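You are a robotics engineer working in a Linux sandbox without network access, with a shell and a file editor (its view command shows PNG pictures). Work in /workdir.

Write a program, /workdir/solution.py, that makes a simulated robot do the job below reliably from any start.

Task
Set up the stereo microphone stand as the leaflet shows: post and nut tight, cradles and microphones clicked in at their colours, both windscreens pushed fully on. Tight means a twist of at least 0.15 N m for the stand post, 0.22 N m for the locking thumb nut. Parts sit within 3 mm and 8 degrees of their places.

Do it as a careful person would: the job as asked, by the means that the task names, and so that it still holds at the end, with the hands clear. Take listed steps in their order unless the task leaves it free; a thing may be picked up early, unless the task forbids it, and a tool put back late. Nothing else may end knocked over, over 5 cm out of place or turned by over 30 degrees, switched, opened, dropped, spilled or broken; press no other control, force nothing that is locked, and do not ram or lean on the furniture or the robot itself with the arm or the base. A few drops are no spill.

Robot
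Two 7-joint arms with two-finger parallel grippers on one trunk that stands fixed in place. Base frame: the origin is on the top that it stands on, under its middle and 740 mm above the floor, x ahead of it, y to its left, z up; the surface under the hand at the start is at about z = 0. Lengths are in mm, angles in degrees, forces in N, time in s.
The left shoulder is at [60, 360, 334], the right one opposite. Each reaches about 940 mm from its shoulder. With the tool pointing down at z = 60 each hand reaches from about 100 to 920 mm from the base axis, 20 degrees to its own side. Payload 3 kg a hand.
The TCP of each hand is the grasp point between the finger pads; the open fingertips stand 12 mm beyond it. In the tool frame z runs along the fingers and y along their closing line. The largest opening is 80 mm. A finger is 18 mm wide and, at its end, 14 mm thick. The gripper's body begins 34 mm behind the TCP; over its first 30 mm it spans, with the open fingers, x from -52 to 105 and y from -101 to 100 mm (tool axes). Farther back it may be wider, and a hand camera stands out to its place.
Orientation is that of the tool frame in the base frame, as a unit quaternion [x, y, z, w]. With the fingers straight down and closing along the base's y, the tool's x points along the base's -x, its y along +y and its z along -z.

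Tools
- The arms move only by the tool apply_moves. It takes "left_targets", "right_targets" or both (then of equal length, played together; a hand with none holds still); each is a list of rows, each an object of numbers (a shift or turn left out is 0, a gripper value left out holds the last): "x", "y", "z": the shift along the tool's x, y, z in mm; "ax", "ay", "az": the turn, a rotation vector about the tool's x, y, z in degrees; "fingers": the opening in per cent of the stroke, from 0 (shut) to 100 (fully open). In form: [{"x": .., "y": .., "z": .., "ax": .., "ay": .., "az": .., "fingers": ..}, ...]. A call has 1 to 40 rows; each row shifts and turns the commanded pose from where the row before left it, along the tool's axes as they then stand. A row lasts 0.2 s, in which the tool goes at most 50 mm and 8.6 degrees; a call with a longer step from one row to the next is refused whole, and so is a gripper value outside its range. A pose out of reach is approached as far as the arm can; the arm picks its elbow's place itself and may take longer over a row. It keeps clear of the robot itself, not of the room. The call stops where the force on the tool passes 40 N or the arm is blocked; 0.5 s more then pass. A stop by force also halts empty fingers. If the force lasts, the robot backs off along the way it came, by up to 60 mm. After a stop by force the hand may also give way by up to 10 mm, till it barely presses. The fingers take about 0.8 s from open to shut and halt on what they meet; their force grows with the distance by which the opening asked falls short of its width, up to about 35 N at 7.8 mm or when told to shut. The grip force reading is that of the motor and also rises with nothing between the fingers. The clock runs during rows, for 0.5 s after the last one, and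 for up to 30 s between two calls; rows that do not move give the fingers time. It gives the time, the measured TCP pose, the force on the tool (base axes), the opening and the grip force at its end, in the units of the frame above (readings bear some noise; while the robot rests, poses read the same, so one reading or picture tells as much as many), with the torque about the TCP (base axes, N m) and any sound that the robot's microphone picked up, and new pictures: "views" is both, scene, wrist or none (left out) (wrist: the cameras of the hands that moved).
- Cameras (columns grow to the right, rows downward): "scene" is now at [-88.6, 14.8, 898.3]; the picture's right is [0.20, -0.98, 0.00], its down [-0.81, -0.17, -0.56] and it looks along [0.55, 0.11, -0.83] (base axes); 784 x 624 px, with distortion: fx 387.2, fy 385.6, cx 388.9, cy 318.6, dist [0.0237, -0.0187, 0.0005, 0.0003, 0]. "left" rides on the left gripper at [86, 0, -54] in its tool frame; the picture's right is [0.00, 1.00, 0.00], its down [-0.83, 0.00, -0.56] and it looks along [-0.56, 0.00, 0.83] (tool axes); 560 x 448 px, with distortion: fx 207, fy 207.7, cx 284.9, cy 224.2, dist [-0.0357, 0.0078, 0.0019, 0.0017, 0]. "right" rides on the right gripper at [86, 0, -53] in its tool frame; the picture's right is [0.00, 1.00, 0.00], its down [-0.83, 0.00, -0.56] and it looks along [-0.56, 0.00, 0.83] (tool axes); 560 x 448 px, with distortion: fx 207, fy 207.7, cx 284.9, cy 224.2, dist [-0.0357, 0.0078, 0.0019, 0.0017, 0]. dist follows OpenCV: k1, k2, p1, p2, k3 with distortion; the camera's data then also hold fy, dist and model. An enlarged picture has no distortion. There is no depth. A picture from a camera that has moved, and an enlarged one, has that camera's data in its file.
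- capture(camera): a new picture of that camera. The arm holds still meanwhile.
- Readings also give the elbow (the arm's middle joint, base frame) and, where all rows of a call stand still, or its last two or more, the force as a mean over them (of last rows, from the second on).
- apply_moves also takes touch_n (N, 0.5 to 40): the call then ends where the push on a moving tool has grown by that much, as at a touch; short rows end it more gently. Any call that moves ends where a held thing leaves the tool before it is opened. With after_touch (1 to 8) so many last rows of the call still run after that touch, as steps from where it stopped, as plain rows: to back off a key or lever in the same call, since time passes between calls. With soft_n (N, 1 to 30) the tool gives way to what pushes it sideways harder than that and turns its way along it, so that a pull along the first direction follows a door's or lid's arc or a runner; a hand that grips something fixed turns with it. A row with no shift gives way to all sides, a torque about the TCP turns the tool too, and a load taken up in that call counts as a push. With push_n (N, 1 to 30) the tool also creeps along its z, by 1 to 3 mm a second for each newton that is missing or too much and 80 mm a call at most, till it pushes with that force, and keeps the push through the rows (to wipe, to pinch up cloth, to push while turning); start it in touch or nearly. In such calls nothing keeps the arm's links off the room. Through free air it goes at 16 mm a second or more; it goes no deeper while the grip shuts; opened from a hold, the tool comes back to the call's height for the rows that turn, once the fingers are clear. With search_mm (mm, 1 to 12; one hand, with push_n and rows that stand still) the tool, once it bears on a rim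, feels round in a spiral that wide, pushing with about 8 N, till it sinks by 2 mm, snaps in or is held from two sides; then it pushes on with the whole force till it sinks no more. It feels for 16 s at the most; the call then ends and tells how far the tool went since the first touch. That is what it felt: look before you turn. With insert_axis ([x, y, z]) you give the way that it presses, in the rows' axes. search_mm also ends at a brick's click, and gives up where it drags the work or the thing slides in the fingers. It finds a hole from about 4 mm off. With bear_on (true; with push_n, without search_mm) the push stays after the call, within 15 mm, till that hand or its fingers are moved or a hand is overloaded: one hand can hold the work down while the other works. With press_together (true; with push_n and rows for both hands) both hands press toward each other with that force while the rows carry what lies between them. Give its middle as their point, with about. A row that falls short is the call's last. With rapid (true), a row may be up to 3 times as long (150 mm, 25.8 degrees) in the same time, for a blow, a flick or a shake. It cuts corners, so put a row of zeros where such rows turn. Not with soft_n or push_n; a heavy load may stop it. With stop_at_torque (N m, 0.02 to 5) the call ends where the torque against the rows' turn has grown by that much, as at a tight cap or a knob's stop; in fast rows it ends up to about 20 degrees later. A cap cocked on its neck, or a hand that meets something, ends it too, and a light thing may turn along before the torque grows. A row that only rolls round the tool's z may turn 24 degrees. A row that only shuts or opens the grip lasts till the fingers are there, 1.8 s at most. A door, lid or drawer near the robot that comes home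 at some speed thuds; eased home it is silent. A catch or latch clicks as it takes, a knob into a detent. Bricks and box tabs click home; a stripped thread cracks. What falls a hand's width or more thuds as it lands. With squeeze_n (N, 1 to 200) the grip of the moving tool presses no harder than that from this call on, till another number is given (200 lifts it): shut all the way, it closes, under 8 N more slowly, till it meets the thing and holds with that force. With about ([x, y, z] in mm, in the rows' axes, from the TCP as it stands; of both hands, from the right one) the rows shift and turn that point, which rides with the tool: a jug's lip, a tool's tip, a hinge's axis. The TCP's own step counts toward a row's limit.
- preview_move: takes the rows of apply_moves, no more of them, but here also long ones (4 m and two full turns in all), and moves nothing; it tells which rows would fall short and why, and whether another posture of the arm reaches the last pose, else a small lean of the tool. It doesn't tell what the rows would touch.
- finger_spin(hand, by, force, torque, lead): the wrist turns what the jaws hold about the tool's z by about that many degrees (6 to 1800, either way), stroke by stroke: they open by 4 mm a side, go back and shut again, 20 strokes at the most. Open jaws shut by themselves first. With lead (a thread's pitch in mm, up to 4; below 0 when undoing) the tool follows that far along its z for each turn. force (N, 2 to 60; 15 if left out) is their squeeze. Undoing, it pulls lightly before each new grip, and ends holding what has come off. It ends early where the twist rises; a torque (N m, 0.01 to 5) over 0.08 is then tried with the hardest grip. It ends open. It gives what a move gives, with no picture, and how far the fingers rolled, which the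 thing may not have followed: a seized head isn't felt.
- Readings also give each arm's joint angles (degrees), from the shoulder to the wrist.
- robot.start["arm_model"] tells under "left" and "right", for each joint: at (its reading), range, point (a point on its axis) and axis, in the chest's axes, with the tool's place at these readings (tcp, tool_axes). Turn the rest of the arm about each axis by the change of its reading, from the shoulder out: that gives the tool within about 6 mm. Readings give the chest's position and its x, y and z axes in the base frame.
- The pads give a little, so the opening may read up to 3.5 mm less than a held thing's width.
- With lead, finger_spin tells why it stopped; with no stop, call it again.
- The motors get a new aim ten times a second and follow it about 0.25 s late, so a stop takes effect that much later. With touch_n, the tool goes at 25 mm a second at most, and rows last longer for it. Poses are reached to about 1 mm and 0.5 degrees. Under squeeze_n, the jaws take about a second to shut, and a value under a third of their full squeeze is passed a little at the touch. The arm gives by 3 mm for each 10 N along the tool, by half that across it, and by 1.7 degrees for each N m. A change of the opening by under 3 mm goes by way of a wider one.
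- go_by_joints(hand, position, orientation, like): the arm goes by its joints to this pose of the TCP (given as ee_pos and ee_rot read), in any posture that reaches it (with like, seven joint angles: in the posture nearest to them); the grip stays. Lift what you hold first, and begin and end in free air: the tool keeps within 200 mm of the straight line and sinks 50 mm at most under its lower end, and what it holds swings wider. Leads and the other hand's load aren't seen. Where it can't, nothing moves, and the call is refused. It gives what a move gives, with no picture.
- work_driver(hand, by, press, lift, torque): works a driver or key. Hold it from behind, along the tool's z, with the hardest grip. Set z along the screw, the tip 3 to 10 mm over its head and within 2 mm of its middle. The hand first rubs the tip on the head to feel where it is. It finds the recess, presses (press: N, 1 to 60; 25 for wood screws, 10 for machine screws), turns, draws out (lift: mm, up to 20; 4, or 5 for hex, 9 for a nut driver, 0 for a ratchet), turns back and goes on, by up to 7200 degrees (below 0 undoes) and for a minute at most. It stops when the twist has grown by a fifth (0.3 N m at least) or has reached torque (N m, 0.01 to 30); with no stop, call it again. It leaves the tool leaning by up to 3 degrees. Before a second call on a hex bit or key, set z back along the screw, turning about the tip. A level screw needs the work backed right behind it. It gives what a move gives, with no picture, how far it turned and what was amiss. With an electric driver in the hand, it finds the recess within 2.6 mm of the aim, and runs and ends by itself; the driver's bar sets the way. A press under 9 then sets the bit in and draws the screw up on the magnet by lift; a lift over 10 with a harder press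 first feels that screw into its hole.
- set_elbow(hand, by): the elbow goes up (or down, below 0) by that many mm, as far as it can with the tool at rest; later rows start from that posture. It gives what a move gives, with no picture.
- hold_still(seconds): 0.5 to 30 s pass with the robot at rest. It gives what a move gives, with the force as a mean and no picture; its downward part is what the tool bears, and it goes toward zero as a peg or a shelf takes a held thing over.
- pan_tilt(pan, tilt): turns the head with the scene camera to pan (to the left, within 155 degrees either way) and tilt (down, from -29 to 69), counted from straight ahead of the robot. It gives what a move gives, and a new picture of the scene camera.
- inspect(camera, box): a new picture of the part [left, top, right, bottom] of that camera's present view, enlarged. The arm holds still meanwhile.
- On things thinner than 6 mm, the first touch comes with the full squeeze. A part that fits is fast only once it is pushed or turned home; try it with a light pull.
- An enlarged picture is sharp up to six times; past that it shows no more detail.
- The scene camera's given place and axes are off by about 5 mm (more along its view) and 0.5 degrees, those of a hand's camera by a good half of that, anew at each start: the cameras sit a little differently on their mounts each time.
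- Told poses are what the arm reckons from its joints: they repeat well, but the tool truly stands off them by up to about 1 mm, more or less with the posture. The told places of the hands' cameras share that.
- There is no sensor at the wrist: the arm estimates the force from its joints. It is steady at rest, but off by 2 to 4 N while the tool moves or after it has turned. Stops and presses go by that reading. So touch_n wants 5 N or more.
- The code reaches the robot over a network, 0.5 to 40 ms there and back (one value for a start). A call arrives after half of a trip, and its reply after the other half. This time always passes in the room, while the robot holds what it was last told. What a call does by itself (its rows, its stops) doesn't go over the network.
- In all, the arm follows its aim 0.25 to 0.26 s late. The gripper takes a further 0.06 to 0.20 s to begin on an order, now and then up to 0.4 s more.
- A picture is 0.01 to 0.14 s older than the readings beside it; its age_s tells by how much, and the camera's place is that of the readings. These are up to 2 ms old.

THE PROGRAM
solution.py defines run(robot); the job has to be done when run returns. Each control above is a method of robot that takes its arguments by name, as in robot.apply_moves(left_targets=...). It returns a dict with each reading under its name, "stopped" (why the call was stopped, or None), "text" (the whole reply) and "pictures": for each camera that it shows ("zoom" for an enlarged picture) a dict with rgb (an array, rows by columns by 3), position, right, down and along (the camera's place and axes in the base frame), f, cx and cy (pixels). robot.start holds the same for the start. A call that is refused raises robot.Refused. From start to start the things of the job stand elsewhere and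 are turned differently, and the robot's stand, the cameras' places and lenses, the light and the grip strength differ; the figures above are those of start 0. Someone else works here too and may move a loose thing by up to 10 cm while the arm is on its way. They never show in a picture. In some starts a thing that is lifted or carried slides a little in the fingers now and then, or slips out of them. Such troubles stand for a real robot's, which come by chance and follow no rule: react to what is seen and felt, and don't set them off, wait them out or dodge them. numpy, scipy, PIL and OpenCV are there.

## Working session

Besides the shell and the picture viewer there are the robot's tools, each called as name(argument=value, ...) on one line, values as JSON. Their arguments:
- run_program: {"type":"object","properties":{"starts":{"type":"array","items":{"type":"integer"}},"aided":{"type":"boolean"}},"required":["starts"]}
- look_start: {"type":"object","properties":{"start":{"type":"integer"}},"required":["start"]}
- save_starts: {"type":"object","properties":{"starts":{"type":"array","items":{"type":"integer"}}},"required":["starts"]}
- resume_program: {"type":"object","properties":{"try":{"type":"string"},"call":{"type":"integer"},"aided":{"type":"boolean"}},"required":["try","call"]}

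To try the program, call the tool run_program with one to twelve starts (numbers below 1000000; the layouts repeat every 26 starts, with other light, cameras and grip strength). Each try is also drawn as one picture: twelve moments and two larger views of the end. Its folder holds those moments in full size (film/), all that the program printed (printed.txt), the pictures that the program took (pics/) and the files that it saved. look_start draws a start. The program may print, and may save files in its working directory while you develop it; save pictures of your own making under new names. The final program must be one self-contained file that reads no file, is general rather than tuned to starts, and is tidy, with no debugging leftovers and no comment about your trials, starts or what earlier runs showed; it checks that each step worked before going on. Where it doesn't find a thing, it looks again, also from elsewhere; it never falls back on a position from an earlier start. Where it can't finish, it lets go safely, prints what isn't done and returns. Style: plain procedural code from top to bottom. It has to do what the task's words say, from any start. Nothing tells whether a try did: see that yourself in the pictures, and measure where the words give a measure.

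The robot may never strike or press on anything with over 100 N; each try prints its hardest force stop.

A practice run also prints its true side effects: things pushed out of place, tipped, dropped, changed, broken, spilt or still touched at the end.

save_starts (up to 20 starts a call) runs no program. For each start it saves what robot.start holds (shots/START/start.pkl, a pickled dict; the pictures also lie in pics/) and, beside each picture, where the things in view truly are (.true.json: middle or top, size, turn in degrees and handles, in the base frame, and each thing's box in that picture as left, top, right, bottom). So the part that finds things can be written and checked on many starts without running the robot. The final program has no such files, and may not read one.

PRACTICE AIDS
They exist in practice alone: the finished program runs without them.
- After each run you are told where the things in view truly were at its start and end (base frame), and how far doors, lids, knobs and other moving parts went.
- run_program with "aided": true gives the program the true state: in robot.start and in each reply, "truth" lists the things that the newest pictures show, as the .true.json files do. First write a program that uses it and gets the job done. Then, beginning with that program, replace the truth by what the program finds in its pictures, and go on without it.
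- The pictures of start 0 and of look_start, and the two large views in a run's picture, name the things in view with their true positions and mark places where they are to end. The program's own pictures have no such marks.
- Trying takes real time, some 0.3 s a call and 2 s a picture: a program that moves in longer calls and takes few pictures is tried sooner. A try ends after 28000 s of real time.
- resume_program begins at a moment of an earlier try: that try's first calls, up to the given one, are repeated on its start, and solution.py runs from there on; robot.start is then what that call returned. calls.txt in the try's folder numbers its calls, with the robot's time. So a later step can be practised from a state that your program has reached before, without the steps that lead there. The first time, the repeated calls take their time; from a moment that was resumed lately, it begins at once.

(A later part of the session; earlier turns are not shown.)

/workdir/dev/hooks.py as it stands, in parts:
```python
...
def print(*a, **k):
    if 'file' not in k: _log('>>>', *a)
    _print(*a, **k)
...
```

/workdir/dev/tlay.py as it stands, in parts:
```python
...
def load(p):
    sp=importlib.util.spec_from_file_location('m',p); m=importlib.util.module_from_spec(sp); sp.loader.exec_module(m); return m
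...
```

run_program(starts=[132,133,134,135,136,137,138,139,140,141,142,156])

```text
start 132: the program ran to its end; ended at 1166 s after 691 calls; force stops 0; side effects: none; picture: runs/047_start132/film.png
truly, at the start (base frame, mm): microphone stand foot middle [444.0, 69.0, 30.0], turned 68.0 degrees; damping ring middle [481.0, 438.0, 14.0], turned 92.0 degrees; stereo bar middle [398.0, 300.0, 31.0], turned 90.0 degrees; foam windscreen middle [414.0, -217.0, 32.0], turned 90.0 degrees; foam windscreen middle [414.0, -157.0, 32.0], turned 90.0 degrees; stand post middle [393.0, -90.0, 71.0], turned 90.0 degrees; locking thumb nut middle [578.0, 226.0, 17.0], turned -87.0 degrees; microphone cradle middle [499.0, 347.0, 28.0], turned -142.0 degrees; white banded microphone middle [540.0, -154.0, 31.0], turned 90.0 degrees; microphone cradle middle [488.0, 275.0, 28.0], turned 90.0 degrees; red banded microphone middle [536.0, -294.0, 19.0], turned 78.0 degrees; microphone caddy middle [483.0, -150.0, 19.0], turned 90.0 degrees; microphone project board middle [503.0, 70.0, 5.0], turned 90.0 degrees; green patch plug middle [371.0, -371.0, 7.0], turned 71.0 degrees; bar rest middle [398.0, 300.0, 15.0], turned 90.0 degrees; green patch plug middle [371.0, -419.0, 7.0], turned -71.0 degrees
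truly, at the end (base frame, mm): microphone stand foot middle [444.0, 68.0, 30.0], turned 67.0 degrees; damping ring middle [444.0, 68.0, 134.0], turned -1.0 degrees; stereo bar middle [445.0, 68.0, 148.0], turned -32.0 degrees; foam windscreen middle [478.0, -20.0, 179.0], turned -32.0 degrees; foam windscreen middle [352.0, 60.0, 179.0], turned -32.0 degrees; stand post middle [444.0, 68.0, 96.0], turned 90.0 degrees; locking thumb nut middle [444.0, 68.0, 154.0], turned -128.0 degrees; microphone cradle middle [381.0, 108.0, 166.0], turned -32.0 degrees; white banded microphone middle [380.0, 106.0, 180.0], turned -32.0 degrees; microphone cradle middle [508.0, 28.0, 166.0], turned -32.0 degrees; red banded microphone middle [507.0, 26.0, 180.0], turned -32.0 degrees; green patch plug middle [371.0, -419.0, 7.0], turned -71.0 degrees; green patch plug middle [371.0, -371.0, 7.0], turned 71.0 degrees; bar rest middle [398.0, 300.0, 15.0], turned 90.0 degrees; green synthesiser lead middle [262.0, -395.0, 3.0]; microphone caddy middle [483.0, -150.0, 19.0], turned 90.0 degrees
The post is on.
The ring is on.
The bar is on.
The nut is on.
The red cradle is on.
The white cradle is on.
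The red microphone is on.
The white microphone is on.
The first windscreen is on.
The second windscreen is on.
The stand is set up.

start 133: the program ran to its end; ended at 1219 s after 702 calls; force stops 0; side effects: none; picture: runs/047_start133/film.png
truly, at the start (base frame, mm): microphone stand foot middle [441.0, 13.0, 30.0], turned 118.0 degrees; damping ring middle [500.0, 170.0, 14.0], turned 50.0 degrees; stereo bar middle [402.0, 246.0, 31.0], turned 90.0 degrees; foam windscreen middle [421.0, -271.0, 32.0], turned 91.0 degrees; foam windscreen middle [421.0, -211.0, 32.0], turned 90.0 degrees; stand post middle [399.0, -144.0, 71.0], turned 90.0 degrees; locking thumb nut middle [618.0, 226.0, 17.0], turned 67.0 degrees; microphone cradle middle [473.0, 267.0, 28.0], turned 24.0 degrees; white banded microphone middle [547.0, -207.0, 31.0], turned 90.0 degrees; microphone cradle middle [493.0, 221.0, 28.0], turned 90.0 degrees; red banded microphone middle [619.0, -335.0, 19.0], turned 161.0 degrees; microphone caddy middle [490.0, -204.0, 19.0], turned 90.0 degrees; green patch plug middle [371.0, -421.0, 7.0], turned 71.0 degrees; microphone project board middle [509.0, 16.0, 5.0], turned 90.0 degrees; bar rest middle [402.0, 246.0, 15.0], turned 90.0 degrees; green patch plug middle [371.0, -469.0, 7.0], turned -71.0 degrees
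truly, at the end (base frame, mm): microphone stand foot middle [441.0, 11.0, 30.0], turned 118.0 degrees; damping ring middle [441.0, 11.0, 134.0], turned 81.0 degrees; stereo bar middle [441.0, 11.0, 148.0], turned -28.0 degrees; foam windscreen middle [480.0, -74.0, 179.0], turned -29.0 degrees; foam windscreen middle [348.0, -2.0, 179.0], turned -29.0 degrees; stand post middle [441.0, 11.0, 96.0], turned 110.0 degrees; locking thumb nut middle [441.0, 11.0, 154.0], turned 45.0 degrees; microphone cradle middle [375.0, 47.0, 166.0], turned -28.0 degrees; white banded microphone middle [374.0, 45.0, 180.0], turned -29.0 degrees; microphone cradle middle [507.0, -24.0, 166.0], turned -29.0 degrees; red banded microphone middle [506.0, -26.0, 180.0], turned -29.0 degrees; green patch plug middle [371.0, -421.0, 7.0], turned 71.0 degrees; green patch plug middle [371.0, -469.0, 7.0], turned -71.0 degrees; bar rest middle [402.0, 246.0, 15.0], turned 90.0 degrees; green synthesiser lead middle [262.0, -445.0, 3.0]; microphone caddy middle [489.0, -205.0, 19.0], turned 90.0 degrees
The post is on.
The ring is on.
The bar is on.
The nut is on.
The red cradle is on.
The white cradle is on.
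The red microphone is on.
The white microphone is on.
The first windscreen is on.
The second windscreen is on.
The stand is set up.

start 134: the program ran to its end; ended at 1315 s after 758 calls; force stops 0; side effects: none; picture: runs/047_start134/film.png
truly, at the start (base frame, mm): microphone stand foot middle [502.0, 67.0, 30.0], turned -110.0 degrees; damping ring middle [603.0, 333.0, 14.0], turned -61.0 degrees; stereo bar middle [400.0, 282.0, 31.0], turned 90.0 degrees; foam windscreen middle [415.0, -235.0, 32.0], turned 90.0 degrees; foam windscreen middle [415.0, -175.0, 32.0], turned 90.0 degrees; stand post middle [394.0, -108.0, 71.0], turned 90.0 degrees; locking thumb nut middle [575.0, 274.0, 17.0], turned -45.0 degrees; microphone cradle middle [467.0, 321.0, 28.0], turned 179.0 degrees; white banded microphone middle [530.0, -163.0, 24.0], turned 39.0 degrees; microphone cradle middle [467.0, 253.0, 28.0], turned 164.0 degrees; red banded microphone middle [565.0, -340.0, 19.0], turned -27.0 degrees; microphone caddy middle [484.0, -168.0, 19.0], turned 90.0 degrees; microphone stand leaflet middle [229.0, 110.0, 133.0], turned 90.0 degrees; bar rest middle [400.0, 282.0, 15.0], turned 90.0 degrees; microphone project board middle [504.0, 52.0, 5.0], turned 90.0 degrees; green patch plug middle [371.0, -371.0, 7.0], turned 71.0 degrees
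truly, at the end (base frame, mm): microphone stand foot middle [503.0, 67.0, 30.0], turned -110.0 degrees; damping ring middle [502.0, 67.0, 134.0], turned -102.0 degrees; stereo bar middle [503.0, 67.0, 148.0], turned -25.0 degrees; foam windscreen middle [411.0, 48.0, 179.0], turned -26.0 degrees; foam windscreen middle [547.0, -15.0, 179.0], turned -25.0 degrees; stand post middle [503.0, 67.0, 96.0], turned 96.0 degrees; locking thumb nut middle [503.0, 67.0, 154.0], turned -78.0 degrees; microphone cradle middle [435.0, 99.0, 166.0], turned -26.0 degrees; white banded microphone middle [434.0, 97.0, 180.0], turned -26.0 degrees; microphone cradle middle [571.0, 35.0, 166.0], turned -26.0 degrees; red banded microphone middle [570.0, 34.0, 180.0], turned 155.0 degrees; green patch plug middle [371.0, -419.0, 7.0], turned -71.0 degrees; green patch plug middle [371.0, -371.0, 7.0], turned 71.0 degrees; bar rest middle [399.0, 282.0, 15.0], turned 90.0 degrees; green synthesiser lead middle [262.0, -395.0, 3.0]; microphone caddy middle [485.0, -166.0, 19.0], turned 89.0 degrees
The post is on.
The ring is on.
The bar is on.
The nut is on.
The red cradle is on.
The white cradle is on.
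The red microphone is on.
The white microphone is on.
The first windscreen is on.
The second windscreen is on.
The stand is set up.

start 135: the program ran to its end; ended at 1092 s after 592 calls; force stops 0; side effects: none; picture: runs/047_start135/film.png
truly, at the start (base frame, mm): microphone stand foot middle [455.0, 4.0, 30.0], turned -97.0 degrees; damping ring middle [465.0, 301.0, 14.0], turned -75.0 degrees; stereo bar middle [398.0, 200.0, 31.0], turned 90.0 degrees; foam windscreen middle [414.0, -317.0, 32.0], turned 90.0 degrees; foam windscreen middle [414.0, -257.0, 32.0], turned 90.0 degrees; stand post middle [393.0, -190.0, 71.0], turned 90.0 degrees; locking thumb nut middle [542.0, 212.0, 17.0], turned -149.0 degrees; microphone cradle middle [519.0, 325.0, 28.0], turned 15.0 degrees; white banded microphone middle [540.0, -254.0, 31.0], turned 90.0 degrees; microphone cradle middle [478.0, 164.0, 28.0], turned -10.0 degrees; red banded microphone middle [547.0, -358.0, 23.0], turned -4.0 degrees; microphone caddy middle [483.0, -250.0, 19.0], turned 90.0 degrees; microphone project board middle [503.0, -30.0, 5.0], turned 90.0 degrees; bar rest middle [398.0, 200.0, 15.0], turned 90.0 degrees; green patch plug middle [371.0, -471.0, 7.0], turned 71.0 degrees; green patch plug middle [371.0, -519.0, 7.0], turned -71.0 degrees
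truly, at the end (base frame, mm): microphone stand foot middle [455.0, 4.0, 30.0], turned -98.0 degrees; damping ring middle [456.0, 4.0, 134.0], turned -151.0 degrees; stereo bar middle [456.0, 3.0, 148.0], turned -31.0 degrees; foam windscreen middle [491.0, -84.0, 179.0], turned -31.0 degrees; foam windscreen middle [363.0, -6.0, 179.0], turned -31.0 degrees; stand post middle [455.0, 4.0, 96.0], turned 96.0 degrees; locking thumb nut middle [455.0, 4.0, 154.0], turned -98.0 degrees; microphone cradle middle [392.0, 42.0, 166.0], turned -31.0 degrees; white banded microphone middle [391.0, 40.0, 180.0], turned -31.0 degrees; microphone cradle middle [520.0, -36.0, 166.0], turned -31.0 degrees; red banded microphone middle [519.0, -37.0, 180.0], turned -31.0 degrees; green patch plug middle [371.0, -471.0, 7.0], turned 71.0 degrees; green patch plug middle [371.0, -519.0, 7.0], turned -71.0 degrees; microphone caddy middle [483.0, -250.0, 19.0], turned 90.0 degrees; green synthesiser lead middle [262.0, -495.0, 3.0]; bar rest middle [398.0, 200.0, 15.0], turned 90.0 degrees
The post is on.
The ring is on.
The bar is on.
The nut is on.
The red cradle is on.
The white cradle is on.
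The red microphone is on.
The white microphone is on.
The first windscreen is on.
The second windscreen is on.
The stand is set up.

start 136: the program ran to its end; ended at 1144 s after 669 calls; force stops 0; side effects: none; picture: runs/047_start136/film.png
truly, at the start (base frame, mm): microphone stand foot middle [468.0, -30.0, 30.0], turned 90.0 degrees; damping ring middle [556.0, 267.0, 14.0], turned -27.0 degrees; stereo bar middle [398.0, 200.0, 31.0], turned 90.0 degrees; foam windscreen middle [414.0, -317.0, 32.0], turned 90.0 degrees; foam windscreen middle [414.0, -257.0, 32.0], turned 90.0 degrees; stand post middle [393.0, -190.0, 71.0], turned 90.0 degrees; locking thumb nut middle [511.0, 101.0, 17.0], turned -31.0 degrees; microphone cradle middle [469.0, 258.0, 28.0], turned 110.0 degrees; white banded microphone middle [599.0, -236.0, 24.0], turned -103.0 degrees; microphone cradle middle [452.0, 92.0, 28.0], turned 43.0 degrees; red banded microphone middle [566.0, -372.0, 19.0], turned 93.0 degrees; microphone caddy middle [483.0, -250.0, 19.0], turned 90.0 degrees; microphone project board middle [503.0, -30.0, 5.0], turned 90.0 degrees; green patch plug middle [371.0, -471.0, 7.0], turned 71.0 degrees; bar rest middle [398.0, 200.0, 15.0], turned 90.0 degrees; green patch plug middle [371.0, -519.0, 7.0], turned -71.0 degrees
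truly, at the end (base frame, mm): microphone stand foot middle [468.0, -30.0, 30.0], turned 90.0 degrees; damping ring middle [468.0, -30.0, 134.0], turned -68.0 degrees; stereo bar middle [468.0, -31.0, 148.0], turned -25.0 degrees; foam windscreen middle [513.0, -113.0, 179.0], turned -25.0 degrees; foam windscreen middle [376.0, -50.0, 179.0], turned -25.0 degrees; stand post middle [468.0, -30.0, 96.0], turned 100.0 degrees; locking thumb nut middle [468.0, -30.0, 154.0], turned -93.0 degrees; microphone cradle middle [400.0, 1.0, 166.0], turned -25.0 degrees; white banded microphone middle [399.0, -1.0, 180.0], turned -25.0 degrees; microphone cradle middle [536.0, -62.0, 166.0], turned -25.0 degrees; red banded microphone middle [535.0, -64.0, 180.0], turned -25.0 degrees; green patch plug middle [371.0, -471.0, 7.0], turned 71.0 degrees; green patch plug middle [371.0, -519.0, 7.0], turned -71.0 degrees; microphone caddy middle [483.0, -251.0, 19.0], turned 90.0 degrees; green synthesiser lead middle [262.0, -495.0, 3.0]; bar rest middle [398.0, 200.0, 15.0], turned 90.0 degrees
The post is on.
The ring is on.
The bar is on.
The nut is on.
The red cradle is on.
The white cradle is on.
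The red microphone is on.
The white microphone is on.
The first windscreen is on.
The second windscreen is on.
The stand is set up.

start 137: the program ran to its end; ended at 1351 s after 805 calls; force stops 0; side effects: none; picture: runs/047_start137/film.png
truly, at the start (base frame, mm): microphone stand foot middle [517.0, 67.0, 30.0], turned 86.0 degrees; damping ring middle [378.0, 164.0, 14.0], turned -91.0 degrees; stereo bar middle [406.0, 314.0, 31.0], turned 90.0 degrees; foam windscreen middle [426.0, -203.0, 32.0], turned 91.0 degrees; foam windscreen middle [425.0, -143.0, 32.0], turned 91.0 degrees; stand post middle [404.0, -76.0, 71.0], turned 90.0 degrees; locking thumb nut middle [546.0, 309.0, 17.0], turned 90.0 degrees; microphone cradle middle [488.0, 401.0, 28.0], turned -109.0 degrees; white banded microphone middle [583.0, -105.0, 24.0], turned -56.0 degrees; microphone cradle middle [529.0, 219.0, 28.0], turned 156.0 degrees; red banded microphone middle [570.0, -241.0, 23.0], turned 37.0 degrees; microphone project board middle [513.0, 85.0, 5.0], turned 90.0 degrees; bar rest middle [406.0, 314.0, 15.0], turned 90.0 degrees; microphone caddy middle [494.0, -135.0, 19.0], turned 90.0 degrees
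truly, at the end (base frame, mm): microphone stand foot middle [516.0, 67.0, 30.0], turned 86.0 degrees; damping ring middle [516.0, 68.0, 134.0], turned 31.0 degrees; stereo bar middle [517.0, 67.0, 148.0], turned -28.0 degrees; foam windscreen middle [557.0, -17.0, 179.0], turned -29.0 degrees; foam windscreen middle [424.0, 53.0, 179.0], turned -28.0 degrees; stand post middle [516.0, 67.0, 96.0], turned 83.0 degrees; locking thumb nut middle [516.0, 67.0, 154.0], turned 87.0 degrees; microphone cradle middle [451.0, 102.0, 166.0], turned -29.0 degrees; white banded microphone middle [450.0, 101.0, 180.0], turned -29.0 degrees; microphone cradle middle [583.0, 32.0, 166.0], turned -29.0 degrees; red banded microphone middle [582.0, 30.0, 180.0], turned -29.0 degrees; green patch plug middle [371.0, -419.0, 7.0], turned -71.0 degrees; green patch plug middle [371.0, -371.0, 7.0], turned 71.0 degrees; bar rest middle [406.0, 314.0, 15.0], turned 90.0 degrees; green synthesiser lead middle [262.0, -395.0, 3.0]; microphone caddy middle [494.0, -135.0, 19.0], turned 91.0 degrees
The post is on.
The ring is on.
The bar is on.
The nut is on.
The red cradle is on.
The white cradle is on.
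The red microphone is on.
Setback: the white microphone slipped out of the fingers.
Setback: the right arm was stopped in row 1 (right hand): the held thing left the tool; the commanded pose is now the measured one.
The white microphone is on.
The first windscreen is on.
The second windscreen is on.
The stand is set up.

start 138: the program ran to its end; ended at 1085 s after 611 calls; force stops 0; side effects: none; picture: runs/047_start138/film.png
truly, at the start (base frame, mm): microphone stand foot middle [468.0, 70.0, 30.0], turned 90.0 degrees; damping ring middle [533.0, 205.0, 14.0], turned -123.0 degrees; stereo bar middle [398.0, 300.0, 31.0], turned 90.0 degrees; foam windscreen middle [414.0, -217.0, 32.0], turned 90.0 degrees; foam windscreen middle [414.0, -157.0, 32.0], turned 90.0 degrees; stand post middle [393.0, -90.0, 71.0], turned 90.0 degrees; locking thumb nut middle [585.0, 294.0, 17.0], turned 81.0 degrees; microphone cradle middle [474.0, 382.0, 28.0], turned 54.0 degrees; white banded microphone middle [599.0, -113.0, 24.0], turned -111.0 degrees; microphone cradle middle [505.0, 268.0, 28.0], turned 111.0 degrees; red banded microphone middle [565.0, -247.0, 24.0], turned -131.0 degrees; microphone caddy middle [483.0, -150.0, 19.0], turned 90.0 degrees; bar rest middle [398.0, 300.0, 15.0], turned 90.0 degrees; microphone project board middle [503.0, 70.0, 5.0], turned 90.0 degrees; microphone stand leaflet middle [224.0, 79.0, 133.0], turned 89.0 degrees; green patch plug middle [371.0, -371.0, 7.0], turned 71.0 degrees
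truly, at the end (base frame, mm): microphone stand foot middle [468.0, 69.0, 30.0], turned 90.0 degrees; damping ring middle [469.0, 70.0, 134.0], turned -111.0 degrees; stereo bar middle [469.0, 69.0, 148.0], turned -34.0 degrees; foam windscreen middle [500.0, -19.0, 179.0], turned -34.0 degrees; foam windscreen middle [376.0, 63.0, 179.0], turned -32.0 degrees; stand post middle [468.0, 69.0, 96.0], turned 92.0 degrees; locking thumb nut middle [468.0, 69.0, 154.0], turned 40.0 degrees; microphone cradle middle [406.0, 110.0, 166.0], turned -33.0 degrees; white banded microphone middle [405.0, 109.0, 180.0], turned -33.0 degrees; microphone cradle middle [531.0, 27.0, 166.0], turned -34.0 degrees; red banded microphone middle [530.0, 26.0, 180.0], turned -34.0 degrees; green patch plug middle [371.0, -419.0, 7.0], turned -71.0 degrees; green patch plug middle [371.0, -371.0, 7.0], turned 71.0 degrees; bar rest middle [398.0, 300.0, 15.0], turned 90.0 degrees; green synthesiser lead middle [262.0, -395.0, 3.0]; microphone caddy middle [483.0, -150.0, 19.0], turned 90.0 degrees
The post is on.
The ring is on.
The bar is on.
The nut is on.
The red cradle is on.
The white cradle is on.
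The red microphone is on.
The white microphone is on.
The first windscreen is on.
The second windscreen is on.
The stand is set up.

start 139: the program ran to its end; ended at 1151 s after 667 calls; force stops 0; side effects: none; picture: runs/047_start139/film.png
truly, at the start (base frame, mm): microphone stand foot middle [474.0, 44.0, 30.0], turned -11.0 degrees; damping ring middle [595.0, 280.0, 14.0], turned 35.0 degrees; stereo bar middle [410.0, 247.0, 31.0], turned 89.0 degrees; foam windscreen middle [420.0, -270.0, 32.0], turned 90.0 degrees; foam windscreen middle [421.0, -210.0, 32.0], turned 90.0 degrees; stand post middle [400.0, -143.0, 71.0], turned 89.0 degrees; locking thumb nut middle [654.0, 204.0, 17.0], turned 126.0 degrees; microphone cradle middle [475.0, 272.0, 28.0], turned 56.0 degrees; white banded microphone middle [578.0, -163.0, 24.0], turned -36.0 degrees; microphone cradle middle [514.0, 205.0, 28.0], turned -104.0 degrees; red banded microphone middle [561.0, -296.0, 24.0], turned -91.0 degrees; microphone caddy middle [490.0, -204.0, 19.0], turned 89.0 degrees; bar rest middle [410.0, 247.0, 15.0], turned 89.0 degrees; microphone project board middle [512.0, 16.0, 5.0], turned 89.0 degrees; green patch plug middle [371.0, -421.0, 7.0], turned 71.0 degrees
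truly, at the end (base frame, mm): microphone stand foot middle [475.0, 44.0, 30.0], turned -11.0 degrees; damping ring middle [476.0, 44.0, 134.0], turned 6.0 degrees; stereo bar middle [476.0, 44.0, 148.0], turned -34.0 degrees; foam windscreen middle [508.0, -44.0, 179.0], turned -33.0 degrees; foam windscreen middle [383.0, 39.0, 180.0], turned -34.0 degrees; stand post middle [475.0, 44.0, 96.0], turned 110.0 degrees; locking thumb nut middle [475.0, 44.0, 154.0], turned 82.0 degrees; microphone cradle middle [414.0, 86.0, 166.0], turned -34.0 degrees; white banded microphone middle [413.0, 84.0, 180.0], turned -34.0 degrees; microphone cradle middle [539.0, 3.0, 166.0], turned -34.0 degrees; red banded microphone middle [538.0, 1.0, 180.0], turned -33.0 degrees; green patch plug middle [371.0, -421.0, 7.0], turned 71.0 degrees; green patch plug middle [371.0, -469.0, 7.0], turned -71.0 degrees; bar rest middle [410.0, 247.0, 15.0], turned 89.0 degrees; green synthesiser lead middle [262.0, -445.0, 3.0]; microphone caddy middle [490.0, -204.0, 19.0], turned 89.0 degrees
The post is on.
The ring is on.
The bar is on.
The nut is on.
The red cradle is on.
The white cradle is on.
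The red microphone is on.
Setback: the white microphone slipped out of the fingers.
Setback: the right arm was stopped in row 1 (right hand): the held thing left the tool; the commanded pose is now the measured one.
The white microphone is on.
The first windscreen is on.
The second windscreen is on.
The stand is set up.

start 140: the program ran to its end; ended at 1180 s after 682 calls; force stops 0; side effects: none; picture: runs/047_start140/film.png
truly, at the start (base frame, mm): microphone stand foot middle [471.0, 73.0, 30.0], turned 90.0 degrees; damping ring middle [576.0, 129.0, 14.0], turned 121.0 degrees; stereo bar middle [402.0, 304.0, 31.0], turned 90.0 degrees; foam windscreen middle [415.0, -213.0, 32.0], turned 90.0 degrees; foam windscreen middle [415.0, -153.0, 32.0], turned 90.0 degrees; stand post middle [395.0, -86.0, 71.0], turned 90.0 degrees; locking thumb nut middle [630.0, 258.0, 17.0], turned -114.0 degrees; microphone cradle middle [484.0, 411.0, 28.0], turned -39.0 degrees; white banded microphone middle [570.0, -105.0, 24.0], turned -50.0 degrees; microphone cradle middle [520.0, 324.0, 28.0], turned 129.0 degrees; red banded microphone middle [568.0, -268.0, 23.0], turned 16.0 degrees; bar rest middle [402.0, 304.0, 15.0], turned 90.0 degrees; microphone project board middle [506.0, 73.0, 5.0], turned 90.0 degrees; microphone caddy middle [484.0, -147.0, 19.0], turned 90.0 degrees; microphone stand leaflet middle [215.0, 25.0, 133.0], turned 87.0 degrees; green patch plug middle [371.0, -371.0, 7.0], turned 71.0 degrees
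truly, at the end (base frame, mm): microphone stand foot middle [471.0, 73.0, 30.0], turned 89.0 degrees; damping ring middle [471.0, 73.0, 134.0], turned 104.0 degrees; stereo bar middle [471.0, 73.0, 148.0], turned -31.0 degrees; foam windscreen middle [377.0, 63.0, 179.0], turned -31.0 degrees; foam windscreen middle [507.0, -14.0, 179.0], turned -31.0 degrees; stand post middle [471.0, 73.0, 96.0], turned 92.0 degrees; locking thumb nut middle [471.0, 73.0, 154.0], turned -166.0 degrees; microphone cradle middle [407.0, 111.0, 166.0], turned -31.0 degrees; white banded microphone middle [406.0, 110.0, 180.0], turned -31.0 degrees; microphone cradle middle [536.0, 35.0, 166.0], turned -31.0 degrees; red banded microphone middle [535.0, 33.0, 180.0], turned -31.0 degrees; green patch plug middle [371.0, -419.0, 7.0], turned -71.0 degrees; green patch plug middle [371.0, -371.0, 7.0], turned 71.0 degrees; bar rest middle [402.0, 304.0, 15.0], turned 90.0 degrees; green synthesiser lead middle [262.0, -395.0, 3.0]; microphone caddy middle [484.0, -147.0, 19.0], turned 90.0 degrees
The post is on.
The ring is on.
The bar is on.
The nut is on.
The red cradle is on.
The white cradle is on.
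The red microphone is on.
The white microphone is on.
The first windscreen is on.
The second windscreen is on.
The stand is set up.

start 141: the program ran to its end; ended at 1034 s after 573 calls; force stops 0; side effects: none; picture: runs/047_start141/film.png
truly, at the start (base frame, mm): microphone stand foot middle [546.0, -44.0, 30.0], turned -97.0 degrees; damping ring middle [648.0, 130.0, 14.0], turned 96.0 degrees; stereo bar middle [398.0, 200.0, 31.0], turned 90.0 degrees; foam windscreen middle [414.0, -317.0, 32.0], turned 90.0 degrees; foam windscreen middle [414.0, -257.0, 32.0], turned 90.0 degrees; stand post middle [393.0, -190.0, 71.0], turned 90.0 degrees; locking thumb nut middle [594.0, 191.0, 17.0], turned -65.0 degrees; microphone cradle middle [470.0, 224.0, 28.0], turned -40.0 degrees; white banded microphone middle [597.0, -224.0, 24.0], turned 33.0 degrees; microphone cradle middle [469.0, 73.0, 28.0], turned -110.0 degrees; red banded microphone middle [529.0, -427.0, 19.0], turned 74.0 degrees; microphone caddy middle [483.0, -250.0, 19.0], turned 90.0 degrees; bar rest middle [398.0, 200.0, 15.0], turned 90.0 degrees; microphone project board middle [503.0, -30.0, 5.0], turned 90.0 degrees; green patch plug middle [371.0, -471.0, 7.0], turned 71.0 degrees; green patch plug middle [371.0, -519.0, 7.0], turned -71.0 degrees
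truly, at the end (base frame, mm): microphone stand foot middle [546.0, -46.0, 30.0], turned -99.0 degrees; damping ring middle [547.0, -46.0, 134.0], turned 64.0 degrees; stereo bar middle [547.0, -46.0, 148.0], turned -17.0 degrees; foam windscreen middle [603.0, -122.0, 180.0], turned -17.0 degrees; foam windscreen middle [460.0, -79.0, 179.0], turned -15.0 degrees; stand post middle [546.0, -46.0, 96.0], turned 92.0 degrees; locking thumb nut middle [546.0, -46.0, 154.0], turned -118.0 degrees; microphone cradle middle [475.0, -25.0, 166.0], turned -16.0 degrees; white banded microphone middle [475.0, -27.0, 180.0], turned -16.0 degrees; microphone cradle middle [619.0, -68.0, 166.0], turned -17.0 degrees; red banded microphone middle [618.0, -70.0, 180.0], turned -17.0 degrees; green patch plug middle [371.0, -471.0, 7.0], turned 71.0 degrees; green patch plug middle [371.0, -519.0, 7.0], turned -71.0 degrees; microphone caddy middle [483.0, -250.0, 19.0], turned 90.0 degrees; green synthesiser lead middle [262.0, -495.0, 3.0]; bar rest middle [398.0, 200.0, 15.0], turned 90.0 degrees
The post is on.
The ring is on.
The bar is on.
The nut is on.
The red cradle is on.
The white cradle is on.
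The red microphone is on.
The white microphone is on.
The first windscreen is on.
The second windscreen is on.
The stand is set up.

start 142: the program ran to its end; ended at 1135 s after 406 calls; force stops 0; side effects: none; picture: runs/047_start142/film.png
truly, at the start (base frame, mm): microphone stand foot middle [522.0, 35.0, 30.0], turned 90.0 degrees; damping ring middle [525.0, 184.0, 14.0], turned 170.0 degrees; stereo bar middle [450.0, 264.0, 31.0], turned 90.0 degrees; foam windscreen middle [470.0, -252.0, 32.0], turned 91.0 degrees; foam windscreen middle [470.0, -192.0, 32.0], turned 91.0 degrees; stand post middle [448.0, -126.0, 71.0], turned 90.0 degrees; locking thumb nut middle [584.0, 147.0, 17.0], turned -179.0 degrees; microphone cradle middle [559.0, 369.0, 28.0], turned -17.0 degrees; white banded microphone middle [596.0, -188.0, 31.0], turned 90.0 degrees; microphone cradle middle [545.0, 302.0, 28.0], turned 38.0 degrees; red banded microphone middle [591.0, -360.0, 19.0], turned 72.0 degrees; microphone caddy middle [539.0, -185.0, 19.0], turned 90.0 degrees; green patch plug middle [421.0, -421.0, 7.0], turned 71.0 degrees; green patch plug middle [421.0, -469.0, 7.0], turned -71.0 degrees; bar rest middle [450.0, 264.0, 15.0], turned 90.0 degrees; green synthesiser lead middle [312.0, -445.0, 3.0]
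truly, at the end (base frame, mm): microphone stand foot middle [522.0, 35.0, 30.0], turned 90.0 degrees; damping ring middle [522.0, 35.0, 134.0], turned 176.0 degrees; stereo bar middle [522.0, 35.0, 148.0], turned -25.0 degrees; foam windscreen middle [470.0, -252.0, 32.0], turned 91.0 degrees; foam windscreen middle [470.0, -192.0, 32.0], turned 91.0 degrees; stand post middle [522.0, 35.0, 96.0], turned 101.0 degrees; locking thumb nut middle [522.0, 35.0, 154.0], turned -131.0 degrees; microphone cradle middle [454.0, 67.0, 166.0], turned -25.0 degrees; white banded microphone middle [509.0, -59.0, 19.0], turned 76.0 degrees; microphone cradle middle [590.0, 4.0, 166.0], turned -25.0 degrees; red banded microphone middle [589.0, 2.0, 180.0], turned -25.0 degrees; green patch plug middle [421.0, -421.0, 7.0], turned 71.0 degrees; green patch plug middle [421.0, -469.0, 7.0], turned -71.0 degrees; green synthesiser lead middle [312.0, -445.0, 3.0]; bar rest middle [450.0, 264.0, 15.0], turned 90.0 degrees; microphone caddy middle [539.0, -185.0, 19.0], turned 91.0 degrees
The post is on.
The ring is on.
The bar is on.
The nut is on.
The red cradle is on.
The white cradle is on.
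The red microphone is on.
Setback: the white microphone slipped out of the fingers.
Setback: the right hand has no room to take the white microphone.
Setback: the right hand has no room to take the white microphone.
Setback: the right hand has no room to take the white microphone.
Setback: the right hand has no room to take the white microphone.
Setback: the right hand has no room to take the white microphone.
Setback: the right hand has no room to take the white microphone.
Not done: white microphone, first windscreen, second windscreen.

start 156: the program ran to its end; ended at 1287 s after 766 calls; force stops 0; side effects: none; picture: runs/047_start156/film.png
truly, at the start (base frame, mm): microphone stand foot middle [527.0, 70.0, 30.0], turned -155.0 degrees; damping ring middle [387.0, -8.0, 14.0], turned -93.0 degrees; stereo bar middle [398.0, 300.0, 31.0], turned 90.0 degrees; foam windscreen middle [414.0, -217.0, 32.0], turned 90.0 degrees; foam windscreen middle [414.0, -157.0, 32.0], turned 90.0 degrees; stand post middle [393.0, -90.0, 71.0], turned 90.0 degrees; locking thumb nut middle [588.0, 387.0, 17.0], turned 102.0 degrees; microphone cradle middle [486.0, 442.0, 28.0], turned -60.0 degrees; white banded microphone middle [527.0, -137.0, 24.0], turned -145.0 degrees; microphone cradle middle [490.0, 374.0, 28.0], turned -38.0 degrees; red banded microphone middle [540.0, -214.0, 31.0], turned 90.0 degrees; bar rest middle [398.0, 300.0, 15.0], turned 90.0 degrees; microphone caddy middle [483.0, -150.0, 19.0], turned 90.0 degrees; microphone project board middle [503.0, 70.0, 5.0], turned 90.0 degrees; green patch plug middle [371.0, -371.0, 7.0], turned 71.0 degrees; microphone stand leaflet middle [212.0, 103.0, 133.0], turned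 92.0 degrees
truly, at the end (base frame, mm): microphone stand foot middle [526.0, 70.0, 30.0], turned -155.0 degrees; damping ring middle [527.0, 70.0, 134.0], turned 154.0 degrees; stereo bar middle [527.0, 70.0, 148.0], turned -23.0 degrees; foam windscreen middle [436.0, 48.0, 179.0], turned -23.0 degrees; foam windscreen middle [574.0, -11.0, 179.0], turned -23.0 degrees; stand post middle [526.0, 70.0, 96.0], turned 84.0 degrees; locking thumb nut middle [526.0, 70.0, 154.0], turned 42.0 degrees; microphone cradle middle [458.0, 99.0, 166.0], turned -23.0 degrees; white banded microphone middle [458.0, 97.0, 180.0], turned -23.0 degrees; microphone cradle middle [596.0, 41.0, 166.0], turned -23.0 degrees; red banded microphone middle [596.0, 39.0, 180.0], turned -23.0 degrees; green patch plug middle [371.0, -419.0, 7.0], turned -71.0 degrees; green patch plug middle [371.0, -371.0, 7.0], turned 71.0 degrees; bar rest middle [398.0, 300.0, 15.0], turned 90.0 degrees; green synthesiser lead middle [262.0, -395.0, 3.0]; microphone caddy middle [483.0, -150.0, 19.0], turned 90.0 degrees
The post is on.
The ring is on.
The bar is on.
The nut is on.
The red cradle is on.
The white cradle is on.
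The red microphone is on.
The white microphone is on.
The first windscreen is on.
The second windscreen is on.
The stand is set up.
```

```bash
cd /workdir && python3 - <<'EOF'
from PIL import Image
import glob,json,numpy as np
def pics(r):
    fs=sorted(glob.glob(f'runs/{r}/pics/*_zoom.png'),key=lambda f:int(f.split('/')[-1].split('_')[0]))
    return [(f,json.load(open(f[:-3]+'json'))['position']) for f in fs]
a=pics('047_start142'); b=pics('047_start134')
ha=[f for f,p in a if p[2]<600]; sa=[f for f,p in a if p[2]>600]; hb=[f for f,p in b if p[2]<600]; sb=[f for f,p in b if p[2]>600]
sel=[ha[-1],sa[-2],hb[-5],sb[-4]]; print(sel)
o=Image.new('RGB',(1280,1000))
for k,f in enumerate(sel):
    i=Image.open(f).convert('RGB'); i.thumbnail((640,500)); o.paste(i,((k%2)*640,(k//2)*500))
o.save('/tmp/v.png')
EOF
sed -n 243,262p solution.py; sed -n 351,362p solution.py; sed -n 398,455p solution.py; sed -n 905,925p solution.py
```

```text
['runs/047_start142/pics/437_zoom.png', 'runs/047_start142/pics/433_zoom.png', 'runs/047_start134/pics/717_zoom.png', 'runs/047_start134/pics/780_zoom.png']
def grips(across, z, pitches, cost=0.0, spin=0):
    return [(cost, across, frame(UP * z) @ turn('z', spin) @ turn('y', 180 + pitch))
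            for pitch in pitches]


def righting_grips(across, upper, waist, lower, spin=0):
    """Grips for a fallen part: to stand it up, to turn it as it lies, to get it off its head."""
    return (grips(across, upper, [-38], 2, spin) + grips(across, waist, (-90, 90), 2, spin)
            + grips(across, waist, (-115, -65, 65, 115), 40, spin)
            + grips(across, lower, (-128, 180), 2, spin))


def askew_grips(shape):
    """Grips for a tight spot: they come in askew, and the part turns true as the fingers shut."""
    return [(cost + 120 + abs(yaw) + abs(roll), across + abs(yaw) / 2.5 + abs(roll) / 5,
             G @ turn('z', yaw) @ turn('x', roll) @ frame(abs(roll) / 4 * UP))
            for cost, across, G in shape['grips']
            for yaw, roll in product((-25, 0, 25), (-14, 0, 14)) if yaw or roll]


def microphone_shape(colour):
    s = new_shape(period=0, ups=[SIDEWAYS])
    add_circles(s, 40, *[(10, z) for z in (-60, -52, -30, 45.5, 64)])
    add_cylinder(s, 10, -60, 64, 60)
    s['skin'] = [(colour, circles(12, (10, -46), (10, -36))),
                 ('grey', circles(12, (10, 51), (10, 58)))]
    s['grips'] = [(cost, across, G @ frame((0, 0, -3)))
                  for z in (-52, -47, -40, -34, -29, -14, 0, 14, 29, 34, 40, 47, 52)
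                  for cost, across, G in grips(20, z, (-105, -90, -75, 75, 90, 105), abs(z) / 8)]
    return s


          'white cradle': cradle_shape('white'), 'red microphone': microphone_shape('red'),
          'white microphone': microphone_shape('white'), 'first windscreen': windscreen_shape(),
          'second windscreen': windscreen_shape(), 'caddy': caddy_shape(), 'bar rest': rest_shape()}
HOLDERS = {'caddy', 'bar rest'}

# For each part: what it sits on, its frame there, and how far it slides on to get there.
IN_CRADLE = frame((0, -0.7, 32.5), [[0, -1, 0], [0, 0, -1], [1, 0, 0]])
SEATS = {'post': ('foot', frame(UP * 30), 12), 'ring': ('post', frame(UP * 90), 24),
         'bar': ('post', frame(UP * 99), 15), 'nut': ('post', frame(UP * 107), 7),
         'red cradle': ('bar', frame((75, 0, 9)), 11),
         'white cradle': ('bar', frame((-75, 0, 9)), 11),
         'red microphone': ('red cradle', IN_CRADLE, 13),
         'white microphone': ('white cradle', IN_CRADLE, 13),
         'first windscreen': ('red microphone', frame(UP * 32), 32),
         'second windscreen': ('white microphone', frame(UP * 32), 32)}

# How far each part of the stand is likely to be shifted and turned from where it is expected.
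FREEDOM = {'foot': (3, 3, 0.3, 0, 0, 0), 'post': (3, 3, 2, 0, 0, 0), 'ring': (2, 2, 2, 0, 0, 0),
           'bar': (3, 3, 1, 0.1, 0.1, 3), 'nut': (3, 3, 2, 0, 0, 0),
           'cradle': (3, 3, 1, 0.2, 0.2, 3), 'microphone': (3, 3, 1, 0.9, 0.9, 3),
           'windscreen': (5, 5, 1, 0.9, 0.9, 2)}

# For each thread: the twist that counts as tight (N m), and its length. The pitch is common.
THREADS = {'post': (0.15, 4.8), 'nut': (0.22, 6.2)}
PITCH = 1.5


def fingers_shape(opening):
    """The fingers' edges in the tool's frame."""
    s = new_shape()
    for side in (-1, 1):
        for a, b, n in (((-8.8, 0.5, -5.6), (-8.8, 7.5, -5.6), 10),
                        ((8.8, 0.5, -5.6), (8.8, 7.5, -5.6), 10),
                        ((-8.8, 8.49, -5.6), (8.8, 8.49, -5.6), 16),
                        ((8.8, 9.45, -6), (8.8, 9.45, 8), 16),
                        ((8.8, 14.31, -6), (8.8, 14.31, 8), 16),
                        ((-8.8, -0.08, -5.6), (-4.5, -0.08, -5.6), 6),
                        ((-9, 11.33, -10), (-10.2, 17.87, -20), 14),
                        ((9, 10.56, -10), (10.2, 15.94, -20), 14),
                        ((9, 18.31, -10), (10.2, 23.41, -20), 14)):
            add_line(s, *(np.array([a, b]) + (0, opening / 2, 0)) * (1, side, 1), n)
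    return s


def finger_boxes(opening):
    """The room that the fingers need as they come in, as pairs of corners in the tool's frame."""
    boxes = np.array([((-9, 0, -37), (9, 14.5, 12)), ((-9.5, 8, -37), (9.5, 20, -8)),
                      ((-10, 9, -37), (10, 22.5, -13)),
                      ((-11, 10, -37), (11, 27.5, -18))]) + (0, opening / 2, 0)
    return np.sort(np.vstack([boxes, boxes * (1, -1, 1)]), axis=1)


# The same for the gripper's body, its back, its camera and the wrist.
HAND_BOXES = np.array([((-22, -102, -200), (22, 102, -34)), ((-32, -102, -200), (32, 102, -60)),
                       ((-53, -20, -150), (0, 20, -48)), ((0, -25, -150), (108, 25, -50)),
                       ((-48, -48, -280), (48, 48, -105))], float)


    base, seat, _ = SEATS[name]
    return job.place[base] @ seat


def ground(job, P):
    """The height of the table, the board or the caddy under these points."""
    z = np.zeros(len(P))
    for T, half, top in ((job.board, (170, 405), 0), (job.place.get('caddy'), (132, 102), 5)):
        if T is not None:
            z[(np.abs(carry(inv(T), P)[:, :2]) < half).all(1)] = BOARD_TOP + top
    return z


def obstacles(job, without=None):
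    """Points on all things, and on the leaflet that leans back from the board's near edge."""
    leaflet = job.board @ frame((-182, 0, 0)) @ turn('y', -30)
    return np.vstack([carry(leaflet, lattice(0, spread(300, 12), np.arange(0, 310, 12)))]
                     + [outline(job, name) for name in job.place if name != without])


def gap(boxes, T, cloud):
```

View /tmp/v.png

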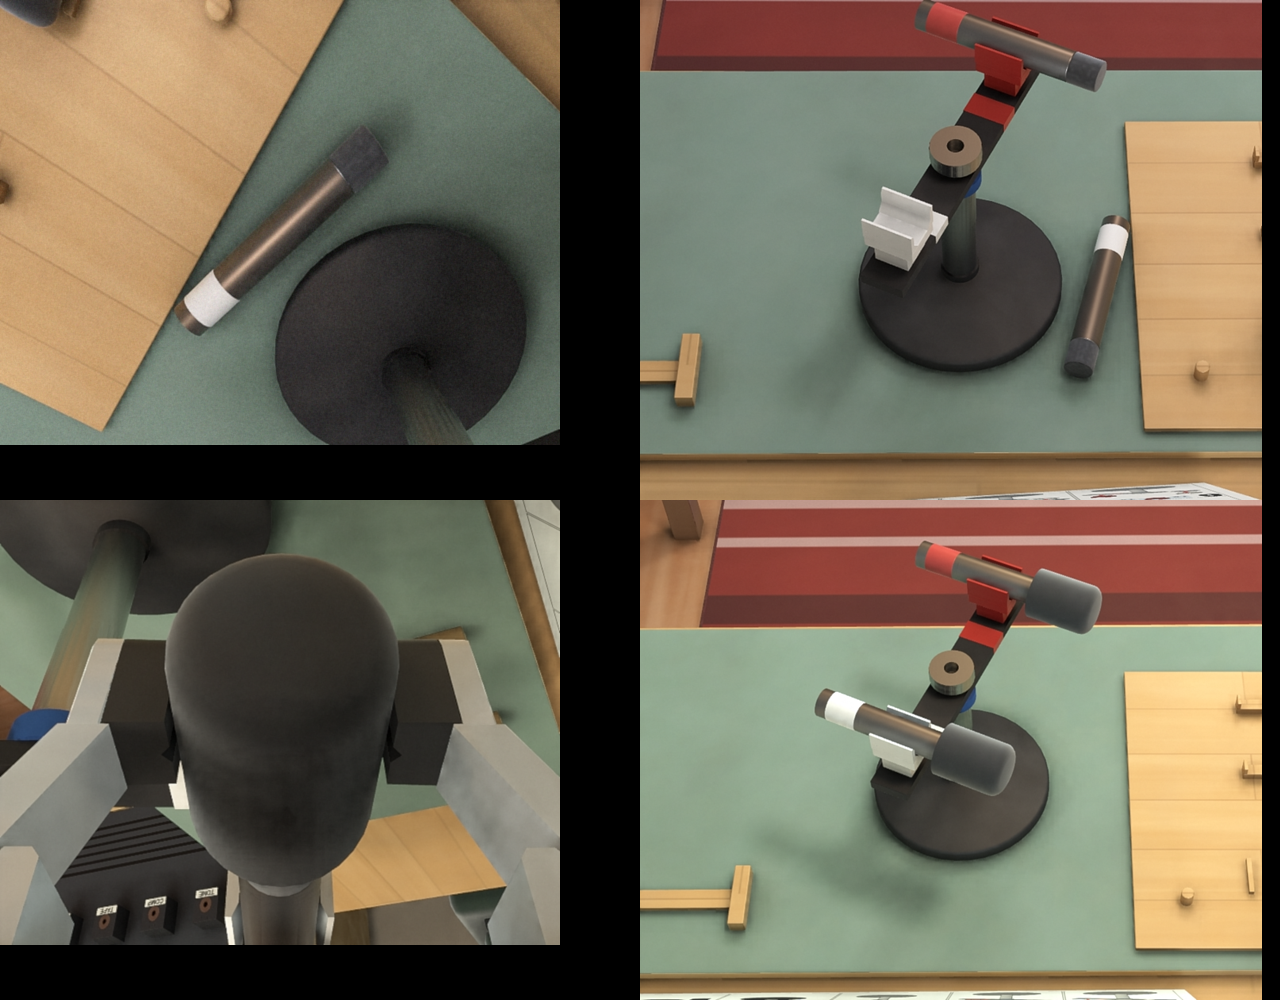

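```bash
cd /workdir && nproc; cat dev/tcover.py; sed -n 281,350p solution.py; sed -n 363,374p solution.py; ls runs/033_start116/job_* | tr '\n' ' '; grep "=====" runs/033_start116/log.txt
```

```text
2
exec(open('/workdir/dev/jl.py').read())
import sys,collections
def job_at(run,name):
    n=[int(l[1:].split()[0]) for l in open(f'runs/{run}/log.txt') if '===== '+name in l][0]
    n2=[int(l[1:].split()[0]) for l in open(f'runs/{run}/log.txt') if '===== ring' in l][0]
    job=load_job(run,max(n,n2))
    if name=='post': job.stand.remove('post'); job.place['post']=job.place['caddy']@frame((-90,60,5))
    if name not in job.place: job.place[name]=load_job(run,n2).place[name]
    for h in SIDE: job.aim[h]=aside(job,h)
    return job
ims=[]
def pic(job,name,p,up):
    im=np.full((240,240,3),255,np.uint8)
    for P,own in ((obstacles(job,name),0),(outline(job,name),1)):
        P=P[np.argsort(P[:,2])]
        for q in P:
            u,v=int(120-(q[1]-p[1])*.9),int(120-(q[0]-p[0])*.9)
            if 0<=u<240 and 0<=v<240: cv2.circle(im,(u,v),1,(0,0,255) if own else (int(255-min(q[2]*1.5,255)),int(min(q[2]*1.5,200)),0),-1)
    cv2.putText(im,name[-6:]+str(tuple(np.round(up,1).tolist())),(3,12),0,.4,(0,0,0)); im[-1]=0; im[:,-1]=0; ims.append(im)
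rng=np.random.default_rng(0)
for name,sig in (('bar',12),('red cradle',45),('nut',45),('ring',45),('red microphone',30),('first windscreen',35),('post',50)):
    C=collections.Counter(); t0=time.time(); bad=[]
    for run in ('029_start61','029_start66','029_start71'):
        job=job_at(run,name); sh=SHAPES[name]; T0=job.place[name]; k=0
        while k<10:
            up=sh['ups'][rng.integers(len(sh['ups']))] if name!='post' else SIDEWAYS
            R=turn('z',rng.uniform(0,360))@swing(up,UP); p=middle(sh,T0)+np.r_[rng.normal(0,sig,2),0]
            if name=='bar': T=frame(np.r_[rng.normal(0,sig,2),0])@T0@turn('z',rng.normal(0,8))
            else:
                T=frame(p-middle(sh,R))@R; P=carry(T,sh['cloud']); T=raised(T,(ground(job,P)-P[:,2]).max())
                if KDTree(obstacles(job,name)).query(carry(T,sh['cloud'][sh['cloud']@np.array(up)>(sh['cloud']@np.array(up)).min()+3]))[0].min()<2.5: continue
            job.place[name]=T; k+=1
            hand=best_hand(job,name,T)[1]
            c,G,_,_=plan_grip(job,hand,name,T)
            if G is None: C['none']+=1; pic(job,name,p,up)
            elif c<100: C['plain']+=1
            else:
                g=inv(T)@G; d=untwist(inv(squared(sh,g))@g); C['yaw'*(abs(d[5])>5).item()+'roll'*(abs(d[3])>5).item() or 'shift']+=1
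    print(name,dict(C),bad,round(time.time()-t0))
sheet(ims,7)
def post_shape():
    s = new_shape(period=0, ups=[UP, SIDEWAYS])
    add_circles(s, 48, (4, 114), (11.5, 89.8), (11.5, 0.1))
    add_solid(s, circles(20, (4, 114), (4, 110)))
    add_cylinder(s, 5, 90, 111.8, 16)
    add_cylinder(s, 11.55, 0, 89.8, 40)
    add_telltale(s, 45, 6.15)
    s['skin'] = [('metal', circles(8, (2, 114), (8.5, 90), (12, 60), (12, 30)))]
    s['grips'] = grips(23, 84, [0]) + grips(23, 78, [40], 2) + righting_grips(23, 79, 50, 9)
    for z in (6, 20, 35, 65, 82):
        s['grips'] += grips(23, z, (-115, -90, -65, 65, 90, 115), 40 + abs(z - 50))
    return s


def ring_shape():
    s = new_shape(period=0, ups=[UP, SIDEWAYS])
    add_circles(s, 48, (16, 9), (16, 0), (5.4, 9), (5.4, 0))
    add_cylinder(s, 16, 0, 9, 6)
    s['skin'] = [('blue', circles(12, (9, 9), (13, 9), (16, 4.5), (11, 0)))]
    s['grips'] = (grips(32, 14, [0]) + grips(32, 15, (-30, -15, 15, 30, 45), 2)
                  + righting_grips(32, 12, 4.5, -4))
    return s


def bar_shape():
    s = new_shape(period=360, ups=[UP])
    add_box(s, (-100, 100), (-14, 14), (0, 8), 3)
    add_circles(s, 32, (5.7, 8))
    for end in (-1, 1):
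        add_box(s, (end * 70.15, end * 79.85), (-4.85, 4.85), (8, 20), 1.5)
        for x in (40, 56):
            add_line(s, (end * x, -14, 8), (end * x, 14, 8), 12)
    s['skin'] = [('red', lattice((45, 51), (-8, 0, 8), 8)),
                 ('white', lattice((-45, -51), (-8, 0, 8), 8))]
    s['grips'] = [(cost, across, frame((x, 0, 0)) @ G) for x in (0, -25, 25) for spin in (0, 180)
                  for cost, across, G in grips(28, 13.5, [0], abs(x) * 4, spin)]
    return s


def nut_shape():
    s = new_shape(period=0, ups=[UP, SIDEWAYS, OVER])
    add_circles(s, 48, (16, 16), (16, 5), (5.3, 16))
    add_cylinder(s, 16, 5, 16, 6)
    add_solid(s, circles(20, (7.5, 0), (7.5, 5)))
    add_telltale(s, 10.5, 6.15, 7.5)
    s['skin'] = [('metal', circles(12, (9, 16), (13, 16), (16, 10.5), (13, 5)))]
    s['grips'] = (grips(31.5, 15, [0]) + grips(31.5, 17, (-30, 30, 45), 4)
                  + righting_grips(31.5, 15, 10.5, 0.5))
    return s


def cradle_shape(colour):
    s = new_shape(period=180, ups=[UP, SIDEWAYS, (0, 1, 0), (0, 0.94, 0.34), OVER])
    add_box(s, (-10.9, 10.9), (-10.9, 10.9), (0, 14.2), 3)
    add_solid(s, lattice((-13.5, 13.5), (-16, 16), (14.2, 22.2)))
    add_rectangle(s, 13.5, 16, 14.2, 10)
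    for side in (-1, 1):
        add_solid(s, lattice((side * 12, side * 13.5), (-16, 16), (22.2, 38)))
        add_line(s, (side * 13.5, -16, 38), (side * 13.5, 16, 38), 14)
        add_line(s, (-5, side * 16, 22.2), (5, side * 16, 22.2), 6)
        for y in (-16, 16):
            add_line(s, (side * 13.5, y, 14.2), (side * 13.5, y, 38), 10)
    s['skin'] = [(colour, np.vstack([lattice((-13.5, 13.5), (-11, 0, 11), (19, 33)),
                                     lattice((-7, 7), (-11, 0, 11), (14.2, 22.3)),
                                     lattice((-8, 0, 8), (-16, 16), 18)]))]
    s['grips'] = (grips(27, 28, spread(45, 15), spin=90) + righting_grips(27, 28, 24, 22, spin=90)
                  + grips(32, 23, (0, 40), 4) + righting_grips(32, 21, 18, 15))
    return s


def windscreen_shape():
    s = new_shape(period=0, ups=[SIDEWAYS, UP, OVER])
    add_circles(s, 48, (17.9, 0), (12.3, 0), (16.9, 43.8))
    add_cylinder(s, 17.9, 0, 38, 24)
    add_solid(s, circles(20, (18, 38), (16.9, 43.8), (8, 48)))
    add_telltale(s, 22, 12.3)
    s['skin'] = [('dark', circles(12, (15, 0), (18, 6), (18, 21), (18, 36), (7, 48)))]
    s['grips'] = [(cost, across, G @ frame((0, 0, -5)))
                  for cost, across, G in grips(36, 26, (-128, -90, 52, 75, 90, 130))]
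    return s


runs/033_start116/job_0036.pkl runs/033_start116/job_0072.pkl runs/033_start116/job_0113.pkl runs/033_start116/job_0148.pkl runs/033_start116/job_0185.pkl runs/033_start116/job_0228.pkl runs/033_start116/job_0269.pkl runs/033_start116/job_0324.pkl runs/033_start116/job_0374.pkl runs/033_start116/job_0492.pkl [36 80s] ===== post real 450
[72 238s] ===== ring real 1043
[113 279s] ===== bar real 1113
[148 317s] ===== nut real 1188
[185 474s] ===== red cradle real 1477
[228 526s] ===== white cradle real 1575
[269 578s] ===== red microphone real 1679
[324 658s] ===== white microphone real 1849
[374 734s] ===== first windscreen real 1992
[492 899s] ===== second windscreen real 2327
```

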